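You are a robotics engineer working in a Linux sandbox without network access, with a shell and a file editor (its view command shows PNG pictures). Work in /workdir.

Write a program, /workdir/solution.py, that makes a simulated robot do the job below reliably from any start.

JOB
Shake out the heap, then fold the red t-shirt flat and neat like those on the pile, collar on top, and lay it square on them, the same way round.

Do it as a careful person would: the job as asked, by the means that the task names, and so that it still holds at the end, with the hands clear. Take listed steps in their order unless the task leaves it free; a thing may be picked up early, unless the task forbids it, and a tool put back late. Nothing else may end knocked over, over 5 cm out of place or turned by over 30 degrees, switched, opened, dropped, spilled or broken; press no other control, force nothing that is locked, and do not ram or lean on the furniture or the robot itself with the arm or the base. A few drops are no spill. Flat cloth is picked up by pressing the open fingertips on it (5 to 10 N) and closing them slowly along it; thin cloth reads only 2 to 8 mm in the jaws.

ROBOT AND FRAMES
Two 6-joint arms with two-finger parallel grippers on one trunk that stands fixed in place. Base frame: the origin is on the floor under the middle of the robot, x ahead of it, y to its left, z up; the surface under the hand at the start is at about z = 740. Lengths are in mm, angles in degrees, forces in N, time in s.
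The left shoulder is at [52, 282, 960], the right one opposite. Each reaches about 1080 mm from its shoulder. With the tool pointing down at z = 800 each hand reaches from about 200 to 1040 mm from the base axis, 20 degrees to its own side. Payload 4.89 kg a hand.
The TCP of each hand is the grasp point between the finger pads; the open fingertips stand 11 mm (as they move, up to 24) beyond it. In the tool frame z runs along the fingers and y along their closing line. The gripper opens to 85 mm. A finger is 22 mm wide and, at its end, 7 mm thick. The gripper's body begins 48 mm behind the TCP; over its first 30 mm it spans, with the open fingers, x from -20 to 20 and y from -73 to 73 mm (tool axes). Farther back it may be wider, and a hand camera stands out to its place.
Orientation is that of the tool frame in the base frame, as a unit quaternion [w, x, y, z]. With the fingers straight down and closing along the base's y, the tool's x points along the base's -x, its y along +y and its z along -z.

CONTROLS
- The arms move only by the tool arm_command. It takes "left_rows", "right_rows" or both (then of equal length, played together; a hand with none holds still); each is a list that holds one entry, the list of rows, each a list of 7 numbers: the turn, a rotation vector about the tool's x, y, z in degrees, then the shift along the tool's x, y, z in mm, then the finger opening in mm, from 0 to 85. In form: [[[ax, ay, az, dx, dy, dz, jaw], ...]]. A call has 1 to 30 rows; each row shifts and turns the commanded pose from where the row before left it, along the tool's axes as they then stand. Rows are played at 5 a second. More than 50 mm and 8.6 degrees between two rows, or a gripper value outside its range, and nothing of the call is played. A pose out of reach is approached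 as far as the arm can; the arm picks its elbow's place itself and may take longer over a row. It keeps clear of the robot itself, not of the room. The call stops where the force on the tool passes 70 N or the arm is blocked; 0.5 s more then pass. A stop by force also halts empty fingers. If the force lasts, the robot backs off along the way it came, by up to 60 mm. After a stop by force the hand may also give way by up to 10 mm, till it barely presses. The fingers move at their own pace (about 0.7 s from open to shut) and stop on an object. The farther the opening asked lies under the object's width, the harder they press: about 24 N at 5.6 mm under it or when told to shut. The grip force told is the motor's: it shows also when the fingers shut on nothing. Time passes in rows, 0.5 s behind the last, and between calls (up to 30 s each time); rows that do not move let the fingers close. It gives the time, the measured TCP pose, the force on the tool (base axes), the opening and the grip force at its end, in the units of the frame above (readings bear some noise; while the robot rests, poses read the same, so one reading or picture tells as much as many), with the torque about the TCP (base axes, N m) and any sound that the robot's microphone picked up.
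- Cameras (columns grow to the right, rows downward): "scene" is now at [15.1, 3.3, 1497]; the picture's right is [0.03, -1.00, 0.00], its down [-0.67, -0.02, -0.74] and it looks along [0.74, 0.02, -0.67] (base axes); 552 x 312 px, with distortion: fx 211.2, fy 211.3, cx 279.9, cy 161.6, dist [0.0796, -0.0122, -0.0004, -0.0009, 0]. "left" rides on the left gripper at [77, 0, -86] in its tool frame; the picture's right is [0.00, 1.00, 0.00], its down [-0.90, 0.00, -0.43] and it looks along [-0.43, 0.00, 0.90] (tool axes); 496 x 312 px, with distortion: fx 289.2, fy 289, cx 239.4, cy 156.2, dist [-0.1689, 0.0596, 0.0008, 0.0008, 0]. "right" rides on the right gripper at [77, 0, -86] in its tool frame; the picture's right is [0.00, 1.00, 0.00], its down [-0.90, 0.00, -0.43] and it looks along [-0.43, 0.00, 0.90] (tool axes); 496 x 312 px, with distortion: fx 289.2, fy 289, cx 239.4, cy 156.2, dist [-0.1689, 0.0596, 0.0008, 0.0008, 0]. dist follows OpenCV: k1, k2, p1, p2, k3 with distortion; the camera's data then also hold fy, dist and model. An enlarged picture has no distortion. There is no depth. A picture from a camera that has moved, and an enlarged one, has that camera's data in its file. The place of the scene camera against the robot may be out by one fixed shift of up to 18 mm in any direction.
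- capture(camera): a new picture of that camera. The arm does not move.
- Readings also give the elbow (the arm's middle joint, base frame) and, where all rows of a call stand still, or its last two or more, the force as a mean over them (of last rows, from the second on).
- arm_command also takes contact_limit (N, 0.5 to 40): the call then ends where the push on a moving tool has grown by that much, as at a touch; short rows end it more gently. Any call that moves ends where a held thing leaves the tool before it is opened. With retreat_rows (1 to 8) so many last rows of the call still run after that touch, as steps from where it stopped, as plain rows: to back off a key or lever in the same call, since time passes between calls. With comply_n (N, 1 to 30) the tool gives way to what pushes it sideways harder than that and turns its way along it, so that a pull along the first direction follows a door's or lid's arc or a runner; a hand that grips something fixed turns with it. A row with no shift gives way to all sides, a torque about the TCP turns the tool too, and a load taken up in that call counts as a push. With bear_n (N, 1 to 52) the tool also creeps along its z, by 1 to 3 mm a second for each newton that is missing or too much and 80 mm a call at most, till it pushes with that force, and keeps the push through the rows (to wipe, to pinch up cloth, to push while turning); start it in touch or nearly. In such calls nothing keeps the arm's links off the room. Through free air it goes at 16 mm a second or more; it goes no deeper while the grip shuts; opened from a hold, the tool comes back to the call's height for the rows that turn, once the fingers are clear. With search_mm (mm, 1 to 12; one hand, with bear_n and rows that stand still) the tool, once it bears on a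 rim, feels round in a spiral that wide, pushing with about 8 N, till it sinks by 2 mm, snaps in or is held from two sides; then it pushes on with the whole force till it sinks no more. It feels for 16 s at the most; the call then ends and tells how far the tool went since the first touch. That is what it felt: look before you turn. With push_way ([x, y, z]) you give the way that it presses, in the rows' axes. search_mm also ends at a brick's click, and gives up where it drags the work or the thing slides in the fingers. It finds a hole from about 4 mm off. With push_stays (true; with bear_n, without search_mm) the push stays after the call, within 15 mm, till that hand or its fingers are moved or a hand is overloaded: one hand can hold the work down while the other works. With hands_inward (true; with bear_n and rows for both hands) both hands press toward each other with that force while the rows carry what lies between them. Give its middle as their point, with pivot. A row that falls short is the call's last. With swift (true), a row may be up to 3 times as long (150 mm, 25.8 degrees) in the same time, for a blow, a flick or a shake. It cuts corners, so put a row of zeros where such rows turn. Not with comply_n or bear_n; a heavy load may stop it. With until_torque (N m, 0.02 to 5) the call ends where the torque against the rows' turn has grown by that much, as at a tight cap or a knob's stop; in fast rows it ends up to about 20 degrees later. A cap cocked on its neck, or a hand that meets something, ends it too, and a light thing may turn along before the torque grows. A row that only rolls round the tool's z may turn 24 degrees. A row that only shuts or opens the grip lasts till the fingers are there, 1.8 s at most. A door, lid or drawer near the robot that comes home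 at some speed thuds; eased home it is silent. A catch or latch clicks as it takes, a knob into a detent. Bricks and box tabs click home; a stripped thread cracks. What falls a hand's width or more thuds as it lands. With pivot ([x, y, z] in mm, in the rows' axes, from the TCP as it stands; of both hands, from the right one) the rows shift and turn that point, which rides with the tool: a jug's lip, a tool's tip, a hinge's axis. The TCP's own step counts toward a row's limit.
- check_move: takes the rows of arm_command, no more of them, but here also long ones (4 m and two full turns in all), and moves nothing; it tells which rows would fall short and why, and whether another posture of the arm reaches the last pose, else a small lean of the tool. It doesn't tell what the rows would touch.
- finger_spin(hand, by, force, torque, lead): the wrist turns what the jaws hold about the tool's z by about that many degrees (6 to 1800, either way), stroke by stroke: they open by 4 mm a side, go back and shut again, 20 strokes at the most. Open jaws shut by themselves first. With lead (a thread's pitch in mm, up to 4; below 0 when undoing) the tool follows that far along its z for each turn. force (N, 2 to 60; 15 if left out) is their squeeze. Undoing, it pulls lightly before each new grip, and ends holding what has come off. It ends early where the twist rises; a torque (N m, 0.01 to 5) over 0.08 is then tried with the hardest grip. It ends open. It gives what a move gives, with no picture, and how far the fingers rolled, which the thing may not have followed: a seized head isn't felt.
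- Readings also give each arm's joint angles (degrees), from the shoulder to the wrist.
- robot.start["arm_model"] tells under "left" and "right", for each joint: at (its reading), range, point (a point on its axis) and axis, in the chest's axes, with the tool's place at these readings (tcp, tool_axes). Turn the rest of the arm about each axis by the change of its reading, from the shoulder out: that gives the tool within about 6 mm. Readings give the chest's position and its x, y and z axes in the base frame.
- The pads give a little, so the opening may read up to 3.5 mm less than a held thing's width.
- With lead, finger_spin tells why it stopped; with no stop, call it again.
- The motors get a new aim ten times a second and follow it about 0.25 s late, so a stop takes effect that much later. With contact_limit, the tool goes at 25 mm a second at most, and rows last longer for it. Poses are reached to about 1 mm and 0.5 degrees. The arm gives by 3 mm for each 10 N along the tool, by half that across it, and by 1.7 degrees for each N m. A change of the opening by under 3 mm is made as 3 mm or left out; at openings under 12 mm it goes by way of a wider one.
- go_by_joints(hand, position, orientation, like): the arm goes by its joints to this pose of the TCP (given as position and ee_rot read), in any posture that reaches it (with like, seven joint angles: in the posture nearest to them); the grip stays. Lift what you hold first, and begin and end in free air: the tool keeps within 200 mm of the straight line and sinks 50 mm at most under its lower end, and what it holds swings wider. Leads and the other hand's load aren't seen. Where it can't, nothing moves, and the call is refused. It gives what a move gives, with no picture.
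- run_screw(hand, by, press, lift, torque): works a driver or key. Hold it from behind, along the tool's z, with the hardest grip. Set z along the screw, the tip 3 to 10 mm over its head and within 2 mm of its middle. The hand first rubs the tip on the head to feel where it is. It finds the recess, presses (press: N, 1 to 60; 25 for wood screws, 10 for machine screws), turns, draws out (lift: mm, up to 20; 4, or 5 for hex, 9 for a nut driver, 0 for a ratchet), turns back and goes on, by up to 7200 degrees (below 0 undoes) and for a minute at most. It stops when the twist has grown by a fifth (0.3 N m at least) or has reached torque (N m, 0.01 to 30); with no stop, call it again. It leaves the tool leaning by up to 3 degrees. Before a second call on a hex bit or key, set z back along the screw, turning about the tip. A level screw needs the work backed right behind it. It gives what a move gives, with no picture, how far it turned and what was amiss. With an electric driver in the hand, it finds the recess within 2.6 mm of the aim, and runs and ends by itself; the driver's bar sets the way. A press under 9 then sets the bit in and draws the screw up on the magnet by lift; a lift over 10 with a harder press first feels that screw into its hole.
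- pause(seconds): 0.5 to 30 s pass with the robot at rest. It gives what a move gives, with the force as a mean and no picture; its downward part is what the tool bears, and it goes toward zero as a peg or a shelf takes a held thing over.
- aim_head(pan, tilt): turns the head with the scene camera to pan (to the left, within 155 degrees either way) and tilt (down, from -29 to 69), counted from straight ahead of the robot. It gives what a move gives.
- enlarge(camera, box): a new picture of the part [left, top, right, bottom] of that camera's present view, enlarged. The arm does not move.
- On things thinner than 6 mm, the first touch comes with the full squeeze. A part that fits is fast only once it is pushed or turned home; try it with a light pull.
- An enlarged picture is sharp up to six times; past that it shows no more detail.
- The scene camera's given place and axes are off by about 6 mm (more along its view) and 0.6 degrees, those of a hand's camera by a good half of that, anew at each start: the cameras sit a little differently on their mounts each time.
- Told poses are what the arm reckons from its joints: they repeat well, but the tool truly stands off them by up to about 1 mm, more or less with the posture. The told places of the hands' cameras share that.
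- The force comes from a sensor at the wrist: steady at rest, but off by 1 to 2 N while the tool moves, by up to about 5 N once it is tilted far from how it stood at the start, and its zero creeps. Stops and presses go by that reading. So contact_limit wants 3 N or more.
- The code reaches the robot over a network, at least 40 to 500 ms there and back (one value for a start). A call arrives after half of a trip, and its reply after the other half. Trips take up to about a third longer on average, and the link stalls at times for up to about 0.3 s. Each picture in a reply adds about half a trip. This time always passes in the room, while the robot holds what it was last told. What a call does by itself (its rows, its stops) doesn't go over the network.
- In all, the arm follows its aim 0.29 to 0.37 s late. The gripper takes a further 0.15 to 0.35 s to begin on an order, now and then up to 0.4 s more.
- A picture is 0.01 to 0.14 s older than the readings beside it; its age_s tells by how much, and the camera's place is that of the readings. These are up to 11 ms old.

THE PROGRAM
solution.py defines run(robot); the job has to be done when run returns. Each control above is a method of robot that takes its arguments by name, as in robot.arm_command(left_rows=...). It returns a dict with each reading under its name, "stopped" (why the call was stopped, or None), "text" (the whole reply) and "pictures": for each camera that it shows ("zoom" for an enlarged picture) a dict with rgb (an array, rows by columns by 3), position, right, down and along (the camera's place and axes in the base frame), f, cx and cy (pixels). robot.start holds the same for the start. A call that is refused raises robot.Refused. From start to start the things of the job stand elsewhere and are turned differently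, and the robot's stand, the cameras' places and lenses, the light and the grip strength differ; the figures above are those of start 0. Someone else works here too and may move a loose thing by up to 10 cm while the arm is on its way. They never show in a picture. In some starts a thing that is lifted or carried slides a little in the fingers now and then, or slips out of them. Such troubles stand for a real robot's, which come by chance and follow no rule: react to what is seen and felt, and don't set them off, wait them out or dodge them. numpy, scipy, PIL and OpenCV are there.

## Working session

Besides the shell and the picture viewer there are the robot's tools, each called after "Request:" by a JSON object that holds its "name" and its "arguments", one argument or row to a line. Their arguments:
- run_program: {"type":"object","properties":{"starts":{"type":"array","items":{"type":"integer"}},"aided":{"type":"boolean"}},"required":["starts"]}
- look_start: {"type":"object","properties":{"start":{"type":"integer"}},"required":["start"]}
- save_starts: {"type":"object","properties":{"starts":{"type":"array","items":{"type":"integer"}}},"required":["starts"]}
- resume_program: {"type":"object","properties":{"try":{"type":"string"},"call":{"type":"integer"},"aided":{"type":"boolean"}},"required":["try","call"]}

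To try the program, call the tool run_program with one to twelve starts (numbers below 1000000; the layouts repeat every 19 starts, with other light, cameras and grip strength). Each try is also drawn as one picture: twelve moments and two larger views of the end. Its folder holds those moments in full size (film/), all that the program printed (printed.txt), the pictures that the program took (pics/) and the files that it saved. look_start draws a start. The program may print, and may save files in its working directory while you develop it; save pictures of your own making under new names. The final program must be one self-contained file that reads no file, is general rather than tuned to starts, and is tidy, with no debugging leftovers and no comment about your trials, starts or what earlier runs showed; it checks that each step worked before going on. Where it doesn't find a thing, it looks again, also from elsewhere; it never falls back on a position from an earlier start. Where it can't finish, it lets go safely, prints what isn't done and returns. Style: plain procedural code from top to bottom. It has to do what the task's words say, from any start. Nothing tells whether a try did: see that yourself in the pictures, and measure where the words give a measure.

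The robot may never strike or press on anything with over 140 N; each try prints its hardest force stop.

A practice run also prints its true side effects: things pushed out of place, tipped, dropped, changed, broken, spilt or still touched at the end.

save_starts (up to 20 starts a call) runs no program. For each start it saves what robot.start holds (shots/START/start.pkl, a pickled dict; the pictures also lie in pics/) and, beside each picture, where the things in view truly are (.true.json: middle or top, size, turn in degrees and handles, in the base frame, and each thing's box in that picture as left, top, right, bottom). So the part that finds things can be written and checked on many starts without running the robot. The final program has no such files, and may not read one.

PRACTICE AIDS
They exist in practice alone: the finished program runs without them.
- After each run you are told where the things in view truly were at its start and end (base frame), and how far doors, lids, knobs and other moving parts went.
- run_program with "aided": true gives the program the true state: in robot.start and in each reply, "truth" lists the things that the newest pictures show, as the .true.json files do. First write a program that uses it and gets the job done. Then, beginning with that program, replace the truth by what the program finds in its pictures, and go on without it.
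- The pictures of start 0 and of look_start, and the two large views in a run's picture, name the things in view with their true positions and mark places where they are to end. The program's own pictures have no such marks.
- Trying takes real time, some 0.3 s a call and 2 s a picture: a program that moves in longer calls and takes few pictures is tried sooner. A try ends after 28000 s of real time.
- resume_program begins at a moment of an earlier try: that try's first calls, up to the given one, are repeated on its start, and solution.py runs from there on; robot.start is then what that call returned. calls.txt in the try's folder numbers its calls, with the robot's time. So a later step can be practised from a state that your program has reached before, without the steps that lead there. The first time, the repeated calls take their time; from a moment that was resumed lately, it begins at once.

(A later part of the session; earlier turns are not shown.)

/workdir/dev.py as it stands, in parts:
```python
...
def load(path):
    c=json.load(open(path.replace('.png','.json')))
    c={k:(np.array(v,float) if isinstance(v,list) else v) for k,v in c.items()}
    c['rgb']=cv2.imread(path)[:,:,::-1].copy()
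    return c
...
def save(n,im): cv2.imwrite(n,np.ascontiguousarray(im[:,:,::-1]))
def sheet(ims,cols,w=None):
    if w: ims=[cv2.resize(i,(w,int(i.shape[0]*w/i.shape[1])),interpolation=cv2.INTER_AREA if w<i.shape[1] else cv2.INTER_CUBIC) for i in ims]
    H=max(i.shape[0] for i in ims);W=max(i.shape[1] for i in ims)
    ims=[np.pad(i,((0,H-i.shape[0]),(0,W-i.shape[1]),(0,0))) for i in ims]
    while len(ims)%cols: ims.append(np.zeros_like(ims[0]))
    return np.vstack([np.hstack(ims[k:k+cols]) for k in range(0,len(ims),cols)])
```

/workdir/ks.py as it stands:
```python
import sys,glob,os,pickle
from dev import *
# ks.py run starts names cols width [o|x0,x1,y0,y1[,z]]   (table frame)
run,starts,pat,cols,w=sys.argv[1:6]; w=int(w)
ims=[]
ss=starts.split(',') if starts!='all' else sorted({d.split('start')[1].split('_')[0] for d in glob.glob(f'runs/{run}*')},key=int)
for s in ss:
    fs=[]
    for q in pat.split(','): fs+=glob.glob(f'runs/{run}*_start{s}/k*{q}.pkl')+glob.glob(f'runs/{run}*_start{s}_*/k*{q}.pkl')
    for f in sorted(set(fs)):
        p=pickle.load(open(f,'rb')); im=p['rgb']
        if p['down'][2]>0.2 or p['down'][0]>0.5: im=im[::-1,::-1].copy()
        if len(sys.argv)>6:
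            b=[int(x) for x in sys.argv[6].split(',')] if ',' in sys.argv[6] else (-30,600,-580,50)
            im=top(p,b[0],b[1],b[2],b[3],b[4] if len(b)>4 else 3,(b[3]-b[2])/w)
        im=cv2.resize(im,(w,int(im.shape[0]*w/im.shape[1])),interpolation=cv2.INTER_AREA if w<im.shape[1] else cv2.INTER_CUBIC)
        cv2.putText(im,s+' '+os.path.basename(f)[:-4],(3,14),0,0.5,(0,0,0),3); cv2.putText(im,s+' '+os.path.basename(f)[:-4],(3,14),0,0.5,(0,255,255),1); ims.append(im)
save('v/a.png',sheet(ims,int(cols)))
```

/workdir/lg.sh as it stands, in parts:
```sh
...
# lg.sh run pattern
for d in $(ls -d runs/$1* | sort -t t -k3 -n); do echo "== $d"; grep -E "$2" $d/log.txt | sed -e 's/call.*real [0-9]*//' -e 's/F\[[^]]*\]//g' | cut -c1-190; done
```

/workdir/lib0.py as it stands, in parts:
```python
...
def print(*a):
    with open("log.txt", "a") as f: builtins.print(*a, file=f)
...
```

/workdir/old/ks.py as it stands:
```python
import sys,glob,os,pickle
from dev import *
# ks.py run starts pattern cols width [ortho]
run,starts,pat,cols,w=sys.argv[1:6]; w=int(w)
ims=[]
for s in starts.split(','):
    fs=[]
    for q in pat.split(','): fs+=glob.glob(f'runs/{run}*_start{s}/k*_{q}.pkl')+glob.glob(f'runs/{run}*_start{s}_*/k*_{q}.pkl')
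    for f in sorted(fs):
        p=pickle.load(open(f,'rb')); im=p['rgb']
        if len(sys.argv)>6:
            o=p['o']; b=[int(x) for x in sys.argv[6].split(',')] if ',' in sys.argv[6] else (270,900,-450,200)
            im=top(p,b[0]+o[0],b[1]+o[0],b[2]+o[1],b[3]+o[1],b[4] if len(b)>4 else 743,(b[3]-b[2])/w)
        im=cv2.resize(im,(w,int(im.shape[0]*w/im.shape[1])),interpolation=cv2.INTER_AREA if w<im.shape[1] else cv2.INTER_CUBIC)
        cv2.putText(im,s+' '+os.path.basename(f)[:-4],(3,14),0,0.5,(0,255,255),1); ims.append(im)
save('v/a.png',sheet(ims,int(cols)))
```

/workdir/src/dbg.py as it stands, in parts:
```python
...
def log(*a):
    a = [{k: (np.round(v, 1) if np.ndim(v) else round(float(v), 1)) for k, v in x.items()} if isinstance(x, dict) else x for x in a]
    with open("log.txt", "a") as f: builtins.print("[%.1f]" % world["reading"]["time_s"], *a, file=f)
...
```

View /workdir/v/a.png

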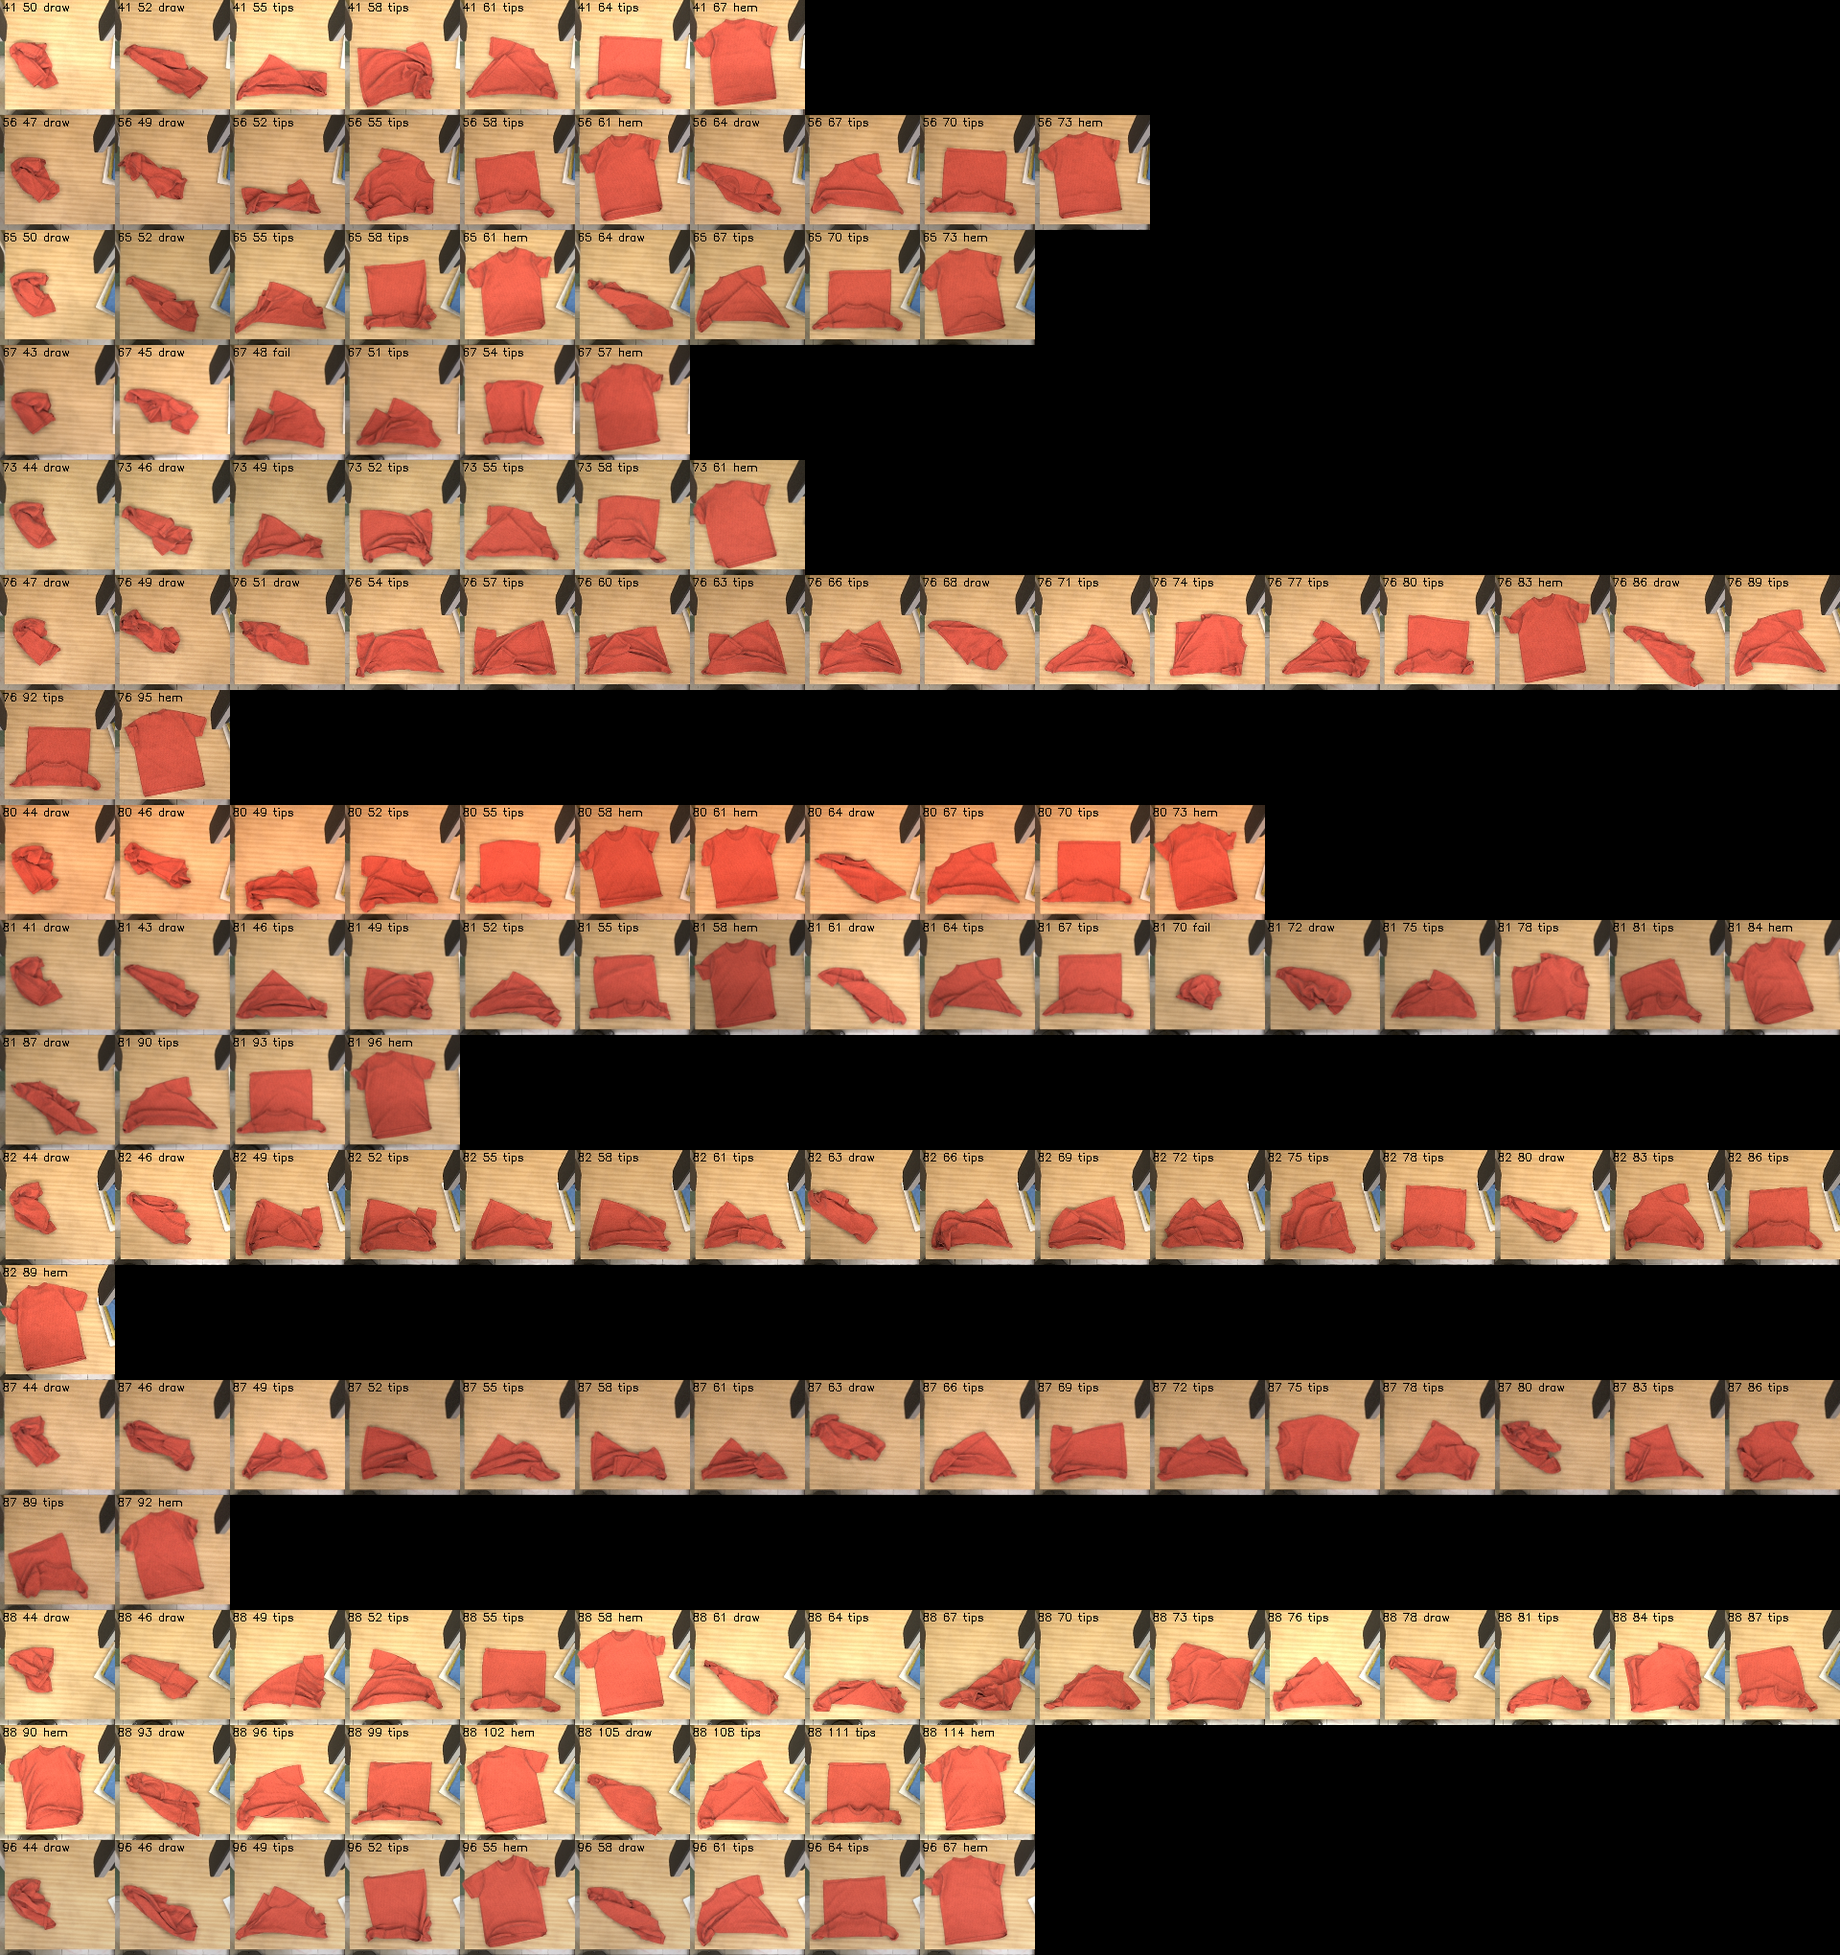

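```bash
cd /workdir && for s in 88 80 81; do echo == $s; grep -E "seam|  spread" runs/026_start$s/log.txt | cut -c1-110; done; python - <<'E'
import glob,pickle,numpy as np,cv2
from dev import *
R=[]
for f in sorted(glob.glob('runs/026*/shade*.pkl')):
    frame,z,shade=pickle.load(open(f,'rb'))
    dark = cv2.GaussianBlur(shade, (0, 0), 3.0) - cv2.GaussianBlur(shade, (0, 0), 0.9)
    offsets = np.arange(-30, 31, 2)
    depth, aside, bend = (a.reshape(-1, 1) for a in np.meshgrid(np.arange(42, 92), np.arange(-40, 41, 2), np.arange(0.006, 0.025, 0.003)))
    s=dark[np.rint(100 - depth + bend * offsets ** 2).astype(int), 80 + aside + offsets].clip(-.04,.04).mean(1); k=s.argmax()
    R.append((z,s.max(),depth[k,0],aside[k,0],bend[k,0],f[14:-4],shade))
for z in (3,20,66): print(z,[(round(float(r[1])*1000),int(r[2]))+((int(r[3]),round(r[4]*1000),r[5].split('/')[0]) if z==66 else ()) for r in sorted(R,key=lambda r:r[1]) if r[0]==z])
ims=[]
for r in sorted(R,key=lambda r:r[1]):
    if r[0]==3 and .0135<r[1]<.031:
        im=cv2.cvtColor(np.uint8(np.clip((r[6][::-1,::-1]-np.median(r[6][10:70,40:120]))*400+128,0,255)),cv2.COLOR_GRAY2RGB); cv2.putText(im,'%s %.3f'%(r[5].replace('shade',''),r[1]),(3,14),0,0.45,(255,255,0),1); ims.append(im)
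save('v/a.png',sheet(ims,10))
E
```

```text
== 88
[99.2]   spread [ 469.4 -190.6] misfit 1.2 length 437 skew 1.3 shoulders 218 width 324
[99.2]   seam 0.008 depth 84 aside 34
[220.3]   seam 0.039 depth 79 aside -12
[271.9]   seam 0.02 depth 84 aside -10
[454.7]   spread [ 458.  -218.4] misfit 3.6 length 419 skew 1.0 shoulders 211 width 324
[454.7]   seam 0.035 depth 51 aside 4
[785.3]   spread [ 452.6 -222.3] misfit 3.7 length 415 skew 0.7 shoulders 183 width 290
[785.3]   seam 0.034 depth 47 aside 2
[899.2]   spread [ 441.2 -169. ] misfit 1.8 length 417 skew 1.6 shoulders 172 width 314
[899.2]   seam 0.029 depth 48 aside 36
[1025.9]   spread [ 452.6 -213.5] misfit 4.0 length 418 skew 1.4 shoulders 222 width 308
[1025.9]   seam 0.037 depth 46 aside 18
== 80
[111.0]   spread [ 470.1 -189.7] misfit 1.4 length 433 skew 0.0 shoulders 184 width 321
[111.0]   seam 0.007 depth 57 aside 36
[265.2]   seam 0.035 depth 73 aside 2
[321.1]   seam 0.039 depth 68 aside 12
[525.1]   spread [ 441.7 -191.9] misfit 4.4 length 387 skew 0.8 shoulders 207 width 316
[561.8]   spread [ 446.1 -221.1] misfit 4.3 length 394 skew 1.3 shoulders 193 width 317
[561.8]   seam 0.038 depth 60 aside 0
[688.5]   spread [ 468.5 -182.6] misfit 1.2 length 431 skew 3.0 shoulders 202 width 316
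[688.5]   seam 0.008 depth 88 aside 20
[840.4]   seam 0.038 depth 70 aside 0
[876.0]   seam 0.038 depth 55 aside -2
== 81
[95.8]   spread [ 479.2 -187.3] misfit 0.8 length 437 skew 1.9 shoulders 202 width 315
[95.8]   seam 0.009 depth 83 aside 40
[212.5]   seam 0.038 depth 75 aside -2
[240.2]   seam 0.035 depth 65 aside 4
[449.0]   spread [ 454.8 -221.4] misfit 3.9 length 425 skew 2.7 shoulders 192 width 314
[449.0]   seam 0.038 depth 56 aside -6
[693.0]   spread [ 454.2 -179.6] misfit 5.8 length 412 skew 2.3 shoulders 195 width 302
[693.0]   seam 0.034 depth 55 aside -4
[803.1]   spread [ 476.5 -177.3] misfit 1.9 length 437 skew 3.5 shoulders 190 width 304
[803.1]   seam 0.01 depth 73 aside 40
[967.9]   seam 0.03 depth 70 aside 24
[1038.5]   seam 0.032 depth 89 aside 22
3 [(6, 63), (7, 57), (7, 44), (7, 51), (8, 78), (8, 56), (8, 84), (8, 88), (8, 78), (8, 88), (9, 79), (9, 80), (9, 80), (9, 82), (9, 80), (9, 83), (9, 80), (10, 85), (10, 84), (10, 74), (10, 73), (10, 81), (10, 46), (29, 48), (34, 47), (34, 55), (35, 51), (36, 63), (37, 46), (37, 62), (38, 55), (38, 56), (38, 60), (39, 59)]
20 [(30, 70), (35, 66), (35, 73), (36, 79), (36, 77), (37, 74), (37, 68), (37, 81), (37, 65), (37, 69), (37, 74), (37, 68), (38, 70), (38, 75), (38, 64), (38, 76), (38, 74), (38, 83), (38, 75), (39, 63), (39, 70), (39, 55), (39, 79)]
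66 [(20, 84, -10, 24, '88'), (22, 85, 14, 24, '82'), (24, 83, -10, 24, '67'), (24, 87, -10, 24, '65'), (28, 73, 6, 21, '82'), (30, 82, 10, 18, '73'), (32, 89, 22, 24, '81'), (32, 77, -4, 12, '73'), (33, 83, -2, 21, '65'), (33, 87, -8, 18, '76'), (34, 86, 18, 15, '41'), (35, 65, 4, 15, '81'), (35, 77, 4, 15, '87'), (35, 73, -4, 15, '56'), (36, 63, 4, 15, '76'), (37, 84, 14, 15, '96'), (38, 77, 6, 12, '96'), (38, 55, -2, 24, '80'), (38, 73, 12, 6, '56'), (39, 68, 12, 9, '80'), (39, 56, 6, 15, '41'), (40, 59, 0, 24, '87')]
```

View /workdir/v/a.png

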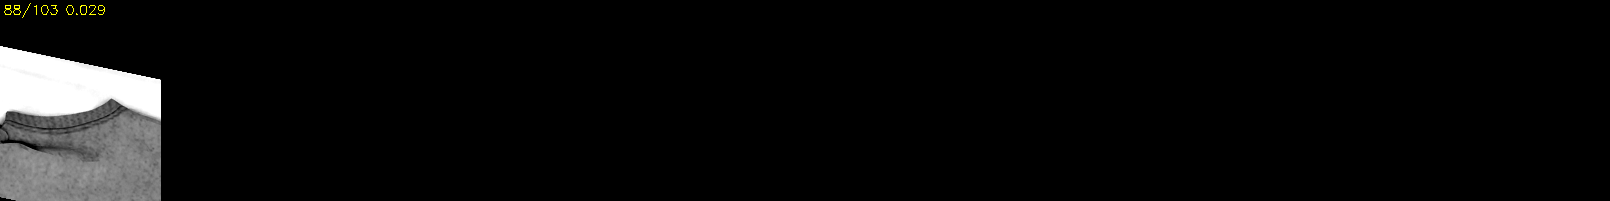

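```bash
cd /workdir && grep -v " T " runs/026_start81/log.txt | sed -n '/^\[86[0-9]/,/^\[93[0-9]/p' | sed -e 's/call.*real [0-9]*//' | grep -E "pinched|half|shift|SETB|edges|laid" | cut -c1-170; grep -v " T " runs/026_start81/log.txt | grep -B4 "543.4" | cut -c1-170; for f in runs/026*/log.txt; do grep -A4 "half right" $f | grep pinched | sed -e 's/.*real [0-9]* //' -e 's/F\[[^]]*\]//g' ; done; python ks.py 026 81 107_hover,108_hover,109_half,110_hover,111_hover,112_half 6 320
```

```text
[860.2]   shift [0. 6.] 0.012
[864.9] pinched  l [172 121 231 -81   0   0] F[ 0.4  0.1 -0.7] gap 85.1 r [346 -31   3  27   1   0] F[ 0.  -1.8  6.4] gap 3.3
[867.6] laid  l [172 121 231 -81   0   0] F[ 0.5 -0.2 -1. ] gap 85.1 r [ 395 -184   14   27   -6   19] F[-0.8  0.6  0.4] gap 3.3
[872.3]   edges [[79.0, 75.0, 80.0, 81.0, 81.0, 82.0, 79.0, 74.0], [80.0, 89.0, 91.0, 90.0, 92.0, 93.0, 94.0, 89.0]]
[872.3]   half left 74 -434
[872.3]   half right 89 -438
[874.8]   shift [-12.  14.] 0.009
[874.8]   shift [-2.  6.] 0.004
[883.6] pinched  l [  30 -216   10  -77   -2  -36] F[0.2 1.6 6. ] gap 0.0 r [  61 -325    6  103   -4   17] F[-0.2 -0.8  9. ] gap 3.0
[883.6] SETBACK the left hand holds no cloth
[894.4]   edges [[79.0, 80.0, 81.0, 82.0, 82.0, 82.0, 80.0, 73.0], [63.0, 81.0, 86.0, 87.0, 89.0, 91.0, 90.0, 85.0]]
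[894.4]   half left 73 -438
[894.4]   half right 85 -441
[897.0]   shift [-10.  16.] 0.013
[897.0]   shift [-2.  4.] 0.013
[905.9] pinched  l [  29 -215    9  -78   -2  -36] F[-0.3  1.8  7.2] gap 0.0 r [  55 -323    6  102   -4   18] F[0.6 0.1 7.1] gap 3.3
[905.9] SETBACK the left hand holds no cloth
[916.2]   edges [[79.0, 80.0, 80.0, 81.0, 81.0, 81.0, 80.0, 73.0], [61.0, 81.0, 85.0, 87.0, 89.0, 91.0, 91.0, 85.0]]
[916.2]   half left 73 -442
[916.2]   half right 85 -445
[918.7]   shift [-12.  16.] 0.005
[918.7]   shift [-2.  4.] 0.006
[924.6] pinched  l [  23 -217    9  -77   -1  -36] F[0.1 2.7 5.6] gap 1.5 r [  51 -326    6  102   -4   17] F[-0.8  1.   7.5] gap 3.7
[929.4] laid  l [ 435 -127   14  -77   26  -11] F[ 1.4 -0.2  0.6] gap 0.7 r [ 466 -232   14  102  -10   -2] F[-1.5 -0.5  0.8] gap 3.3
[529.7] last ['tips'] area 103796 long 505.0 hem (3, 340, 322, np.float64(6.9))
[532.2]   shift [-10.  12.] 0.004
[532.2]   shift [0. 6.] 0.005
[540.7] pinched call 253 real 5186 l [ 359 -106    8  -87    2  -37] F[-0.5  2.2  7. ] gap 0.7 r [ 378 -398    2   93    1    0] F[-1.8  0.1  7.2] gap 2.2
[543.4] SETBACK the left hand holds no cloth
l [  39 -229    9  -78    7  -30]  gap 3.9 r [  61 -331    4  102    0    0]  gap 4.3
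l [  32 -219    8  -83    4  -30]  gap 3.1 r [  47 -313    4   96    0    0]  gap 3.1
l [  36 -233    8  -77    7  -29]  gap 4.0 r [  52 -334    4  103    0    0]  gap 2.9
l [  49 -220    8  -80    5  -30]  gap 4.3 r [  59 -317    4  100    0    0]  gap 3.6
l [  32 -218    9  -79    6  -30]  gap 3.2 r [  50 -325    4  101    0    0]  gap 2.9
l [  32 -206    8  -79    5  -30]  gap 4.3 r [  54 -319    4  101    0    0]  gap 2.9
l [  34 -224    8  -77   -1  -35]  gap 2.8 r [  57 -335    6  102   -4   17]  gap 2.8
l [  29 -202    8  -84   -6  -30]  gap 2.8 r [  50 -306    8   96   -3   30]  gap 3.9
l [  31 -222    9  -80    5  -30]  gap 4.1 r [  48 -322    4   99    1    0]  gap 3.2
l [  20 -230    9  -75    8  -29]  gap 4.1 r [  44 -324    4  105    0    0]  gap 3.2
l [  42 -230    8  -78    7  -30]  gap 3.2 r [  64 -329    4  102    1    0]  gap 3.6
l [  40 -242    9  -77    8  -36]  gap 3.6 r [  59 -331    4  103    0    0]  gap 3.2
l [  35 -225    8  -79    6  -30]  gap 3.5 r [  59 -328    4  102    0    0]  gap 3.5
l [  36 -233    9  -79    7  -30]  gap 3.5 r [  56 -324    4  101    0    0]  gap 3.5
l [  24 -214   10  -80   -3  -36]  gap 1.5 r [  54 -324    6  100   -3   17]  gap 4.4
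l [  30 -216   10  -77   -2  -36]  gap 0.0 r [  61 -325    6  103   -4   17]  gap 3.0
l [  29 -215    9  -78   -2  -36]  gap 0.0 r [  55 -323    6  102   -4   18]  gap 3.3
l [  23 -217    9  -77   -1  -36]  gap 1.5 r [  51 -326    6  102   -4   17]  gap 3.7
l [  20 -226    6  -78    5  -24]  gap 3.2 r [  57 -333    4  103    0    0]  gap 3.2
l [  32 -209    7  -77    7  -30]  gap 4.0 r [  58 -307    4  102    0    0]  gap 6.8
l [  52 -214    7  -82    3  -24]  gap 4.5 r [  64 -328    4   98    0    0]  gap 3.1
l [  43 -238    9  -78    6  -30]  gap 4.5 r [  68 -337    4  102    0    0]  gap 2.8
l [  34 -224    8  -81    5  -30]  gap 3.6 r [  50 -323    4   99    0    0]  gap 2.8
l [  23 -215    8  -77    7  -30]  gap 4.0 r [  41 -317    4  103    0    0]  gap 3.2
l [  40 -220    9  -81    5  -30]  gap 2.8 r [  51 -322    4   98    0    0]  gap 4.0
```

View /workdir/v/a.png

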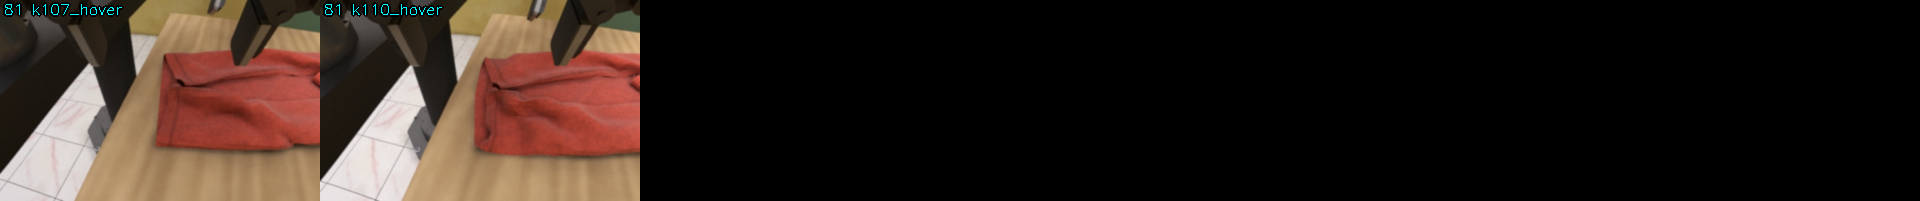

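```bash
cd /workdir && python - <<'E'
import glob,re,numpy as np
np.set_printoptions(precision=1,suppress=True,linewidth=200)
G={}
for f in sorted(glob.glob('runs/02[56]_*/log.txt')):
    L=[l for l in open(f) if ' T ' not in l]
    for i,l in enumerate(L):
        if 'pinched' in l and 'shift' in L[i-1] and 'shift' in L[i-2]:
            v=[np.array([float(x) for x in re.findall(r'-?\d+\.',L[k].split('shift')[1].split(']')[0])]) for k in (i-2,i-1)]
            kind='half' if 'half right' in L[i-3] else 'turn' if 'packet' in L[i-3] else 'hem' if 'hem (' in L[i-3] else 'tips'
            G.setdefault(kind,[]).append(np.r_[v[0],v[1],v[0]-v[1]])
for k,v in G.items(): v=np.array(v); print(k,len(v),'mean',v.mean(0),'sd',v.std(0),'max',np.abs(v[:,4:]).max(0))
E
grep -c "fold.*left" runs/026*/log.txt | tr '\n' ' '
```

```text
tips 118 mean [ 0.6  1.5  2.2  2.5 -1.6 -1. ] sd [5.9 5.5 2.9 3.8 5.5 5.1] max [16. 16.]
hem 62 mean [ 1.4  4.4  2.8  2.3 -1.4  2.1] sd [6.1 5.2 3.8 4.2 4.9 4.5] max [14. 12.]
half 37 mean [-1.6  7.2  1.3  1.3 -2.9  5.9] sd [4.7 5.2 3.6 4.5 3.9 3.6] max [10. 14.]
turn 35 mean [ 0.4  8.8  3.1  0.5 -2.7  8.3] sd [4.7 5.7 4.  5.  3.8 4.6] max [10. 16.]
runs/026_start41/log.txt:0 runs/026_start56/log.txt:0 runs/026_start65/log.txt:0 runs/026_start67/log.txt:0 runs/026_start73/log.txt:0 runs/026_start76/log.txt:0 runs/026_start80/log.txt:0 runs/026_start81/log.txt:0 runs/026_start82/log.txt:0 runs/026_start87/log.txt:0 runs/026_start88/log.txt:0 runs/026_start96/log.txt:0 
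```

```bash
cd /workdir && ls && wc -l src/*.py && cat build.py && cat src/dbg.py
```

```text
build.py
dev.py
dry.py
dryx.py
endv.py
ev.sh
exp.sh
fake.py
gate.py
ks.py
last.py
lg.sh
lib0.py
old
pics
runs
seq.py
sh.py
shots
shv.py
solution.py
src
start0
v
  278 src/a_motion.py
  183 src/b_vision.py
  297 src/c_unfold.py
  275 src/d_fold.py
   33 src/dbg.py
   29 src/e_exp.py
   13 src/t_look.py
 1108 total
import sys,re
# build.py part... -> solution.py ; with "final" first, strips the lines marked #D and leaves the hooks out
args=sys.argv[1:]; final=args[0]=='final'
parts=['a_motion','b_vision']+([] if final else ['dbg'])+args[final:]
s=''.join(open(f'src/{p}.py').read() for p in parts)
if final: s=''.join(l for l in s.splitlines(True) if not l.rstrip().endswith('#D'))
open('solution.py','w').write(s)
compile(s,'solution.py','exec')

import os, pickle, time, builtins
START = int(os.getcwd().split("start")[-1].split("_")[0]) if "start" in os.getcwd() else -1
np.set_printoptions(suppress=True, precision=1, linewidth=200)
TOW = [(105, 132, 10, 22), (97, 125, 3, 16)]
FORCED, ROUNDS = 2, 2
DEV = {"n": 0, "t0": time.time(), "tag": "x"}
def log(*a):
    a = [{k: (np.round(v, 1) if np.ndim(v) else round(float(v), 1)) for k, v in x.items()} if isinstance(x, dict) else x for x in a]
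    with open("log.txt", "a") as f: builtins.print("[%.1f]" % world["reading"]["time_s"], *a, file=f)
def note(r):
    DEV["calls"] = DEV.get("calls", 0) + 1
    if r.get("stopped"): log("stopped:", r["stopped"])
    for l in r["text"].split("\n"):
        if "leant" in l or "short" in l or "sound" in l or "heard" in l: log("  !!", l[:200])
    if "truth" in r: DEV["truth"] = r["truth"]
def tight(hand, path, bad):
    if bad[1:].max() > 4: log("  tight", hand, round(bad[1:].max()), path[1 + bad[1:].argmax()].round())
def seen(reply, picture):
    DEV["calls"] = DEV.get("calls", 0) + 1
    if "truth" in reply: DEV["truth"] = reply["truth"]
    DEV["n"] += 1
    t = [x for x in DEV.get("truth", []) if x["name"].startswith("red")]
    pickle.dump(dict(picture, truth=t[0] if t else None, corner=world["corner"], time=world["reading"]["time_s"], poses={h: pose_of(h) for h in HANDS}), open("k%02d_%s.pkl" % (DEV["n"], DEV["tag"]), "wb"))
def tag(name): DEV["tag"] = name
def tell(name):
    r = world["reading"]
    log(name, "call", DEV.get("calls"), "real %.0f" % (time.time() - DEV["t0"]), *["%s %s F%s gap %.1f" % (h[0], pose_of(h)[:6].round().astype(int), np.array(r[h + "_force"]), gap(h)) for h in HANDS])
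    t = [x for x in DEV.get("truth", []) if x["name"].startswith("red")]
    if t and "own_corners" in t[0]: log("      T", (np.array(t[0]["own_corners"] + [t[0]["neck"]]) - world["corner"]).astype(int).tolist(), t[0].get("lies_open"), t[0]["top_z"] - 740)

    t = [x for x in DEV.get("truth", []) if "blue" in x["name"]]
    if t and name == "end": log("      B", {k: v for k, v in t[0].items() if k not in ("name", "box")}.__repr__())
```

```bash
cd /workdir && cat src/a_motion.py
```

```text
"""Shakes out the red t-shirt, folds it and lays it on the pile.

Places are in the table's frame: its origin is the near left corner of the top, its axes are the
base's. A hand's pose is [x, y, z, yaw, lean x, lean y, jaw]: the point where the shut fingertips
meet, the turn about the vertical, the way and angle by which the fingers lean, and the opening.
"""
import cv2
import numpy as np
from scipy.spatial.transform import Rotation

HANDS = ("left", "right")
SIDE = {"left": 1.0, "right": -1.0}
UP = np.array([0.0, 0.0, 1.0])
TABLE_HEIGHT = 740.0
TIP = 24.0

# What stands round the table, as boxes: low corner, high corner, distance to keep.
ROOM = [
    ((0, -1400, -40), (596, 0, 0), 6),  # table top
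    ((596, -2000, -800), (900, 10, 1500), 20),  # wall
    ((296, -1400, 605), (596, 5, 900), 25),  # shelf
    ((314, -900, 565), (351, -85, 605), 20),  # lamp
    ((466, -70, 500), (596, -46, 605), 10),  # left bracket
    ((466, -670, 500), (596, -645, 605), 10),  # right bracket
    ((574, -235, 410), (596, -145, 495), 15),  # light switch
    ((484, 10, -800), (900, 1000, 1500), 25),  # door and its frame
    ((411, 103, 250), (486, 161, 310), 25),  # door knob
]
# The hand as balls in the tool frame (x, y, z, radius), and the radii of the arm's balls.
HAND_BALLS = np.array([
    [0, 48, -63, 25], [0, -48, -63, 25], [0, 0, -90, 40], [0, 0, -140, 42], [0, 0, -190, 42],
    [0, 0, -262, 44], [77, 0, -90, 27], [-52, 0, -115, 27]], float)
RADII = np.r_[HAND_BALLS[:, 3], [44, 44, 44, 46, 46, 44, 44, 46, 58, 58]]
ARM_GAPS = np.float32(np.r_[RADII, 62, 54, 54, 54] + np.r_[[6] * 3, [16] * 3, 6, 6, [16] * 14])
TILTS = np.array([(x, y) for x in range(-72, 73, 9) for y in range(-72, 73, 9)
                  if np.hypot(x, y) <= 72], float)

world = {}


class Setback(Exception):
    """A step didn't work; the hands let go and the program looks again."""


# ---------------------------------------------------------------- geometry

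def unit(angle):
    return np.array([np.cos(np.radians(angle)), np.sin(np.radians(angle))])


def bearing(way):
    return np.degrees(np.arctan2(way[1], way[0]))


def wrap(angle):
    return (angle + 180) % 360 - 180


def length(vectors):
    return np.linalg.norm(vectors, axis=-1)


def into(frame, points):
    """How far the points lie along the frame's heading and to the left of it."""
    return (points - frame["middle"]) @ unit(frame["heading"]), (points - frame["middle"]) @ unit(frame["heading"] + 90)


def out_of(frame, along, side):
    return frame["middle"] + along * unit(frame["heading"]) + side * unit(frame["heading"] + 90)


def orientation(poses):
    poses = np.reshape(poses, (-1, 7))
    zero = np.zeros(len(poses))
    tilt = Rotation.from_rotvec(np.c_[poses[:, 5], -poses[:, 4], zero], degrees=True)
    turn = Rotation.from_rotvec(np.c_[zero, zero, poses[:, 3]], degrees=True)
    return tilt * turn * Rotation.from_quat([0, 1, 0, 0])


def pose_of(hand):
    w, x, y, z = world["reading"][hand + "_ee_rot"]
    axes = Rotation.from_quat([x, y, z, w])
    along = axes.apply(UP)
    lean = unit(bearing(along)) * np.degrees(np.arccos(np.clip(-along[2], -1, 1)))
    upright = Rotation.from_rotvec([-lean[1], lean[0], 0], degrees=True) * axes
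    tip = world["reading"][hand + "_position"] + along * TIP - world["corner"]
    return np.r_[tip, bearing(upright.apply([-1, 0, 0])), lean, world["jaw"][hand]]


def changed(pose, at=None, by=None, yaw=None, lean=None, jaw=None):
    pose = pose.copy()
    if at is not None:
        pose[:len(at)] = at
    if by is not None:
        pose[:len(by)] += by
    if yaw is not None:
        pose[3] = yaw
    if lean is not None:
        pose[4:6] = lean
    if jaw is not None:
        pose[6] = jaw
    return pose


def shoulder(hand):
    return np.array([60.0, 420.0 * SIDE[hand], 960.0]) - world["corner"]


def arm_shape(hand, poses):
    """The middles of the balls that cover hand and arm, and by how much each pose is out of reach."""
    flat = np.reshape(poses, (-1, 7))
    axes = orientation(flat).as_matrix()
    along = axes[:, :, 2]
    tcp = flat[:, :3] - TIP * along
    wrist = tcp - 242 * along
    base = shoulder(hand)
    span = length((wrist - base)[:, :2])
    pan = np.arctan2(*(wrist - base).T[1::-1]) + SIDE[hand] * np.arcsin(133 / np.maximum(span, 134))
    ahead = np.c_[np.cos(pan), np.sin(pan), 0 * pan]
    aside = np.cross(UP, ahead)
    link = np.cross(along, aside)
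    bend = np.maximum(length(link), 1e-6)
    link /= bend[:, None]
    knuckle = wrist - 100 * link
    cuff = knuckle + SIDE[hand] * 133 * aside
    out, rise = ((cuff - base) * ahead).sum(1), (cuff - base)[:, 2]
    stretch = np.hypot(out, rise)
    lift = np.arctan2(rise, out) + np.arccos(np.clip((26961 + stretch ** 2) / (850 * stretch), -1, 1))
    elbow = base + 425 * (np.cos(lift)[:, None] * ahead + np.sin(lift)[:, None] * UP)
    roll = np.degrees(np.arccos(np.clip(-(axes[:, :, 0] * link).sum(1), -1, 1)))
    short = np.max([stretch - 795, 170 - stretch, 120 - out, 150 * (0.45 - bend), 3 * (roll - 165),
                    3 * (-SIDE[hand] * np.degrees(pan) - 66)], 0)
    arm = [wrist, knuckle, (knuckle + cuff) / 2, cuff + SIDE[hand] * 30 * aside]
    arm += [cuff + (elbow - cuff) * t for t in (0, 0.2, 0.45, 0.7, 1)]
    arm += [base + (elbow - base) * t - SIDE[hand] * offset * aside
            for t, offset in ((1, 147), (0, 158), (0.22, 138), (0.45, 138), (0.7, 138))]
    balls = np.concatenate([tcp[:, None] + np.einsum("nij,bj->nbi", axes, HAND_BALLS[:, :3]),
                            np.stack(arm, 1)], 1).astype(np.float32)
    shape = np.shape(poses)[:-1]
    return balls.reshape(shape + (-1, 3)), short.reshape(shape)


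def trouble(hand, poses, other=None):
    """By how many mm each pose is out of reach or too near to the room, its own shoulder or the other arm."""
    balls, worst = arm_shape(hand, poses)
    own = length(balls[..., 4:9, None, :] - balls[..., None, 18:21, :]).min(-1)
    worst = np.maximum(worst, (RADII[4:9] + 105 - own).max(-1))
    outer = balls[..., :len(RADII), :]
    lowest, highest = outer.reshape(-1, 3).min(0) - 90, outer.reshape(-1, 3).max(0) + 90
    for low, high, keep in world["boxes"]:
        if (lowest < high).all() and (highest > low).all():
            gaps = length(outer - np.clip(outer, np.float32(low), np.float32(high)))
            worst = np.maximum(worst, (RADII + keep - gaps).max(-1))
    if other is not None:
        others = arm_shape("right" if hand == "left" else "left", other)[0]
        squares = ((balls ** 2).sum(-1)[..., None] + (others ** 2).sum(-1)[..., None, :]
                   - 2 * balls @ np.swapaxes(others, -1, -2))
        gaps = (np.sqrt(np.maximum(squares, 0)) - ARM_GAPS).min(-1)
        worst = np.maximum(worst, (ARM_GAPS - gaps).max(-1))
    return np.maximum(worst, 0)


def lean_clear(hand, path, other, count):
    """Picks a lean at so many places of the path, keeping trouble, leans and their changes small."""
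    knots = np.unique(np.linspace(0, len(path) - 1, count).round().astype(int))
    tries = np.repeat(path[knots, None], len(TILTS), 1)
    tries[..., 4:6] += TILTS
    bad = trouble(hand, tries, other[knots, None])
    away = (length(TILTS) / 30) ** 2
    cost = away + 3 * (bad > 0) + (bad / 3) ** 2
    cost[-1] += 4 * away
    jump = 0.5 * (length(TILTS[:, None] - TILTS) / 9) ** 2
    total, links = np.where(away == 0, 0, np.inf), []
    for row, apart in zip(cost[1:], np.diff(knots)):
        sums = total + jump / apart
        links.append(sums.argmin(1))
        total = sums.min(1) + row
    picks = [total.argmin()]
    for link in links[::-1]:
        picks.insert(0, link[picks[0]])
    path = path.copy()
    for axis in (0, 1):
        path[:, 4 + axis] += np.interp(np.arange(len(path)), knots, TILTS[picks, axis])
    return path


def clear_path(hand, path, other):
    """The same way for the fingertips, with the hand leaning aside where the arm needs that."""
    if not trouble(hand, path[1:], other[1:]).any():
        return path
    smooth = lean_clear(hand, path, other, max(10, len(path) // 2))
    return smooth if trouble(hand, smooth[1:], other[1:]).max() < 6 else lean_clear(hand, path, other, len(path))


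# ---------------------------------------------------------------- motion

def ask(control, **arguments):
    try:
        return getattr(world["robot"], control)(**arguments)
    except world["robot"].Refused as refusal:
        raise Setback("the robot refused a call: %s" % refusal)


def command(**arguments):
    world["reading"] = reading = ask("arm_command", **arguments)
    note(reading)  #D
    return reading


def turns_and_shifts(path):
    axes = orientation(path)
    tcp = path[:, :3] - TIP * axes.apply(UP)
    return (axes[:-1].inv() * axes[1:]).as_rotvec(degrees=True), axes[:-1].inv().apply(np.diff(tcp, axis=0))


def rows_needed(path, step):
    turns, shifts = turns_and_shifts(path)
    return np.ceil(np.maximum(length(turns) / (step / 6), length(shifts) / step) - 1e-6).clip(1).astype(int)


def divided(path, counts):
    parts = [np.linspace(a, b, n + 1)[1:] for a, b, n in zip(path, path[1:], counts)]
    return np.concatenate([path[:1]] + parts)


def move(*legs, step=48.0, **options):
    """Moves through the legs. A leg tells for each hand what changes; it may set "rows" or "step"."""
    hands = [hand for hand in HANDS if any(hand in leg for leg in legs)]
    paths = {hand: [pose_of(hand)] for hand in HANDS}
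    counts = []
    for leg in legs:
        for hand in HANDS:
            paths[hand].append(changed(paths[hand][-1], **leg.get(hand, {})))
        counts.append(max([leg.get("rows", 1)] + [
            rows_needed(np.array(paths[hand][-2:]), leg.get("step", step))[0] for hand in hands]))
    paths = {hand: divided(np.array(paths[hand]), counts) for hand in HANDS}
    if world["boxes"]:
        pairs = [(hand, other) for hand in hands for other in HANDS if other != hand]
        for hand, other in pairs:
            paths[hand] = clear_path(hand, paths[hand], paths[other])
        for hand, other in pairs:
            bad = trouble(hand, paths[hand], paths[other])
            tight(hand, paths[hand], bad)  #D
            if bad.max() > max(15, bad[0] + 3):
                raise Setback("no clear way for the %s hand" % hand)
    if max(leg.get("step", step) for leg in legs) > 50:
        options["swift"] = True
    limit = 148 if options.get("swift") else 49
    counts = np.max([rows_needed(paths[hand], limit) for hand in hands], 0)
    rows = {}
    for hand in hands:
        path = divided(paths[hand], counts)
        rows[hand] = np.c_[(*turns_and_shifts(path), path[1:, 6].clip(0, 85))]
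    for first in range(0, counts.sum(), 30):
        reading = command(**{hand + "_rows": [rows[hand][first:first + 30].tolist()] for hand in hands}, **options)
        for hand in hands:
            world["jaw"][hand] = rows[hand][first:first + 30][-1, 6]
        if reading["stopped"]:
            if "contact_limit" in options:
                break
            raise Setback("the arm was stopped: %s" % reading["stopped"])
    if not {"contact_limit", "bear_n"} & set(options):
        for hand in hands:
            if length((pose_of(hand) - paths[hand][-1])[:3]) > 18:
                raise Setback("the %s hand didn't get to its place" % hand)


def each(hands, **change):
    return {hand: change for hand in hands}


def right_to(at, z, **change):
    return {"right": dict(at=[*at, z], **change)}


def gap(hand):
    return world["reading"][hand + "_finger_gap"]
```

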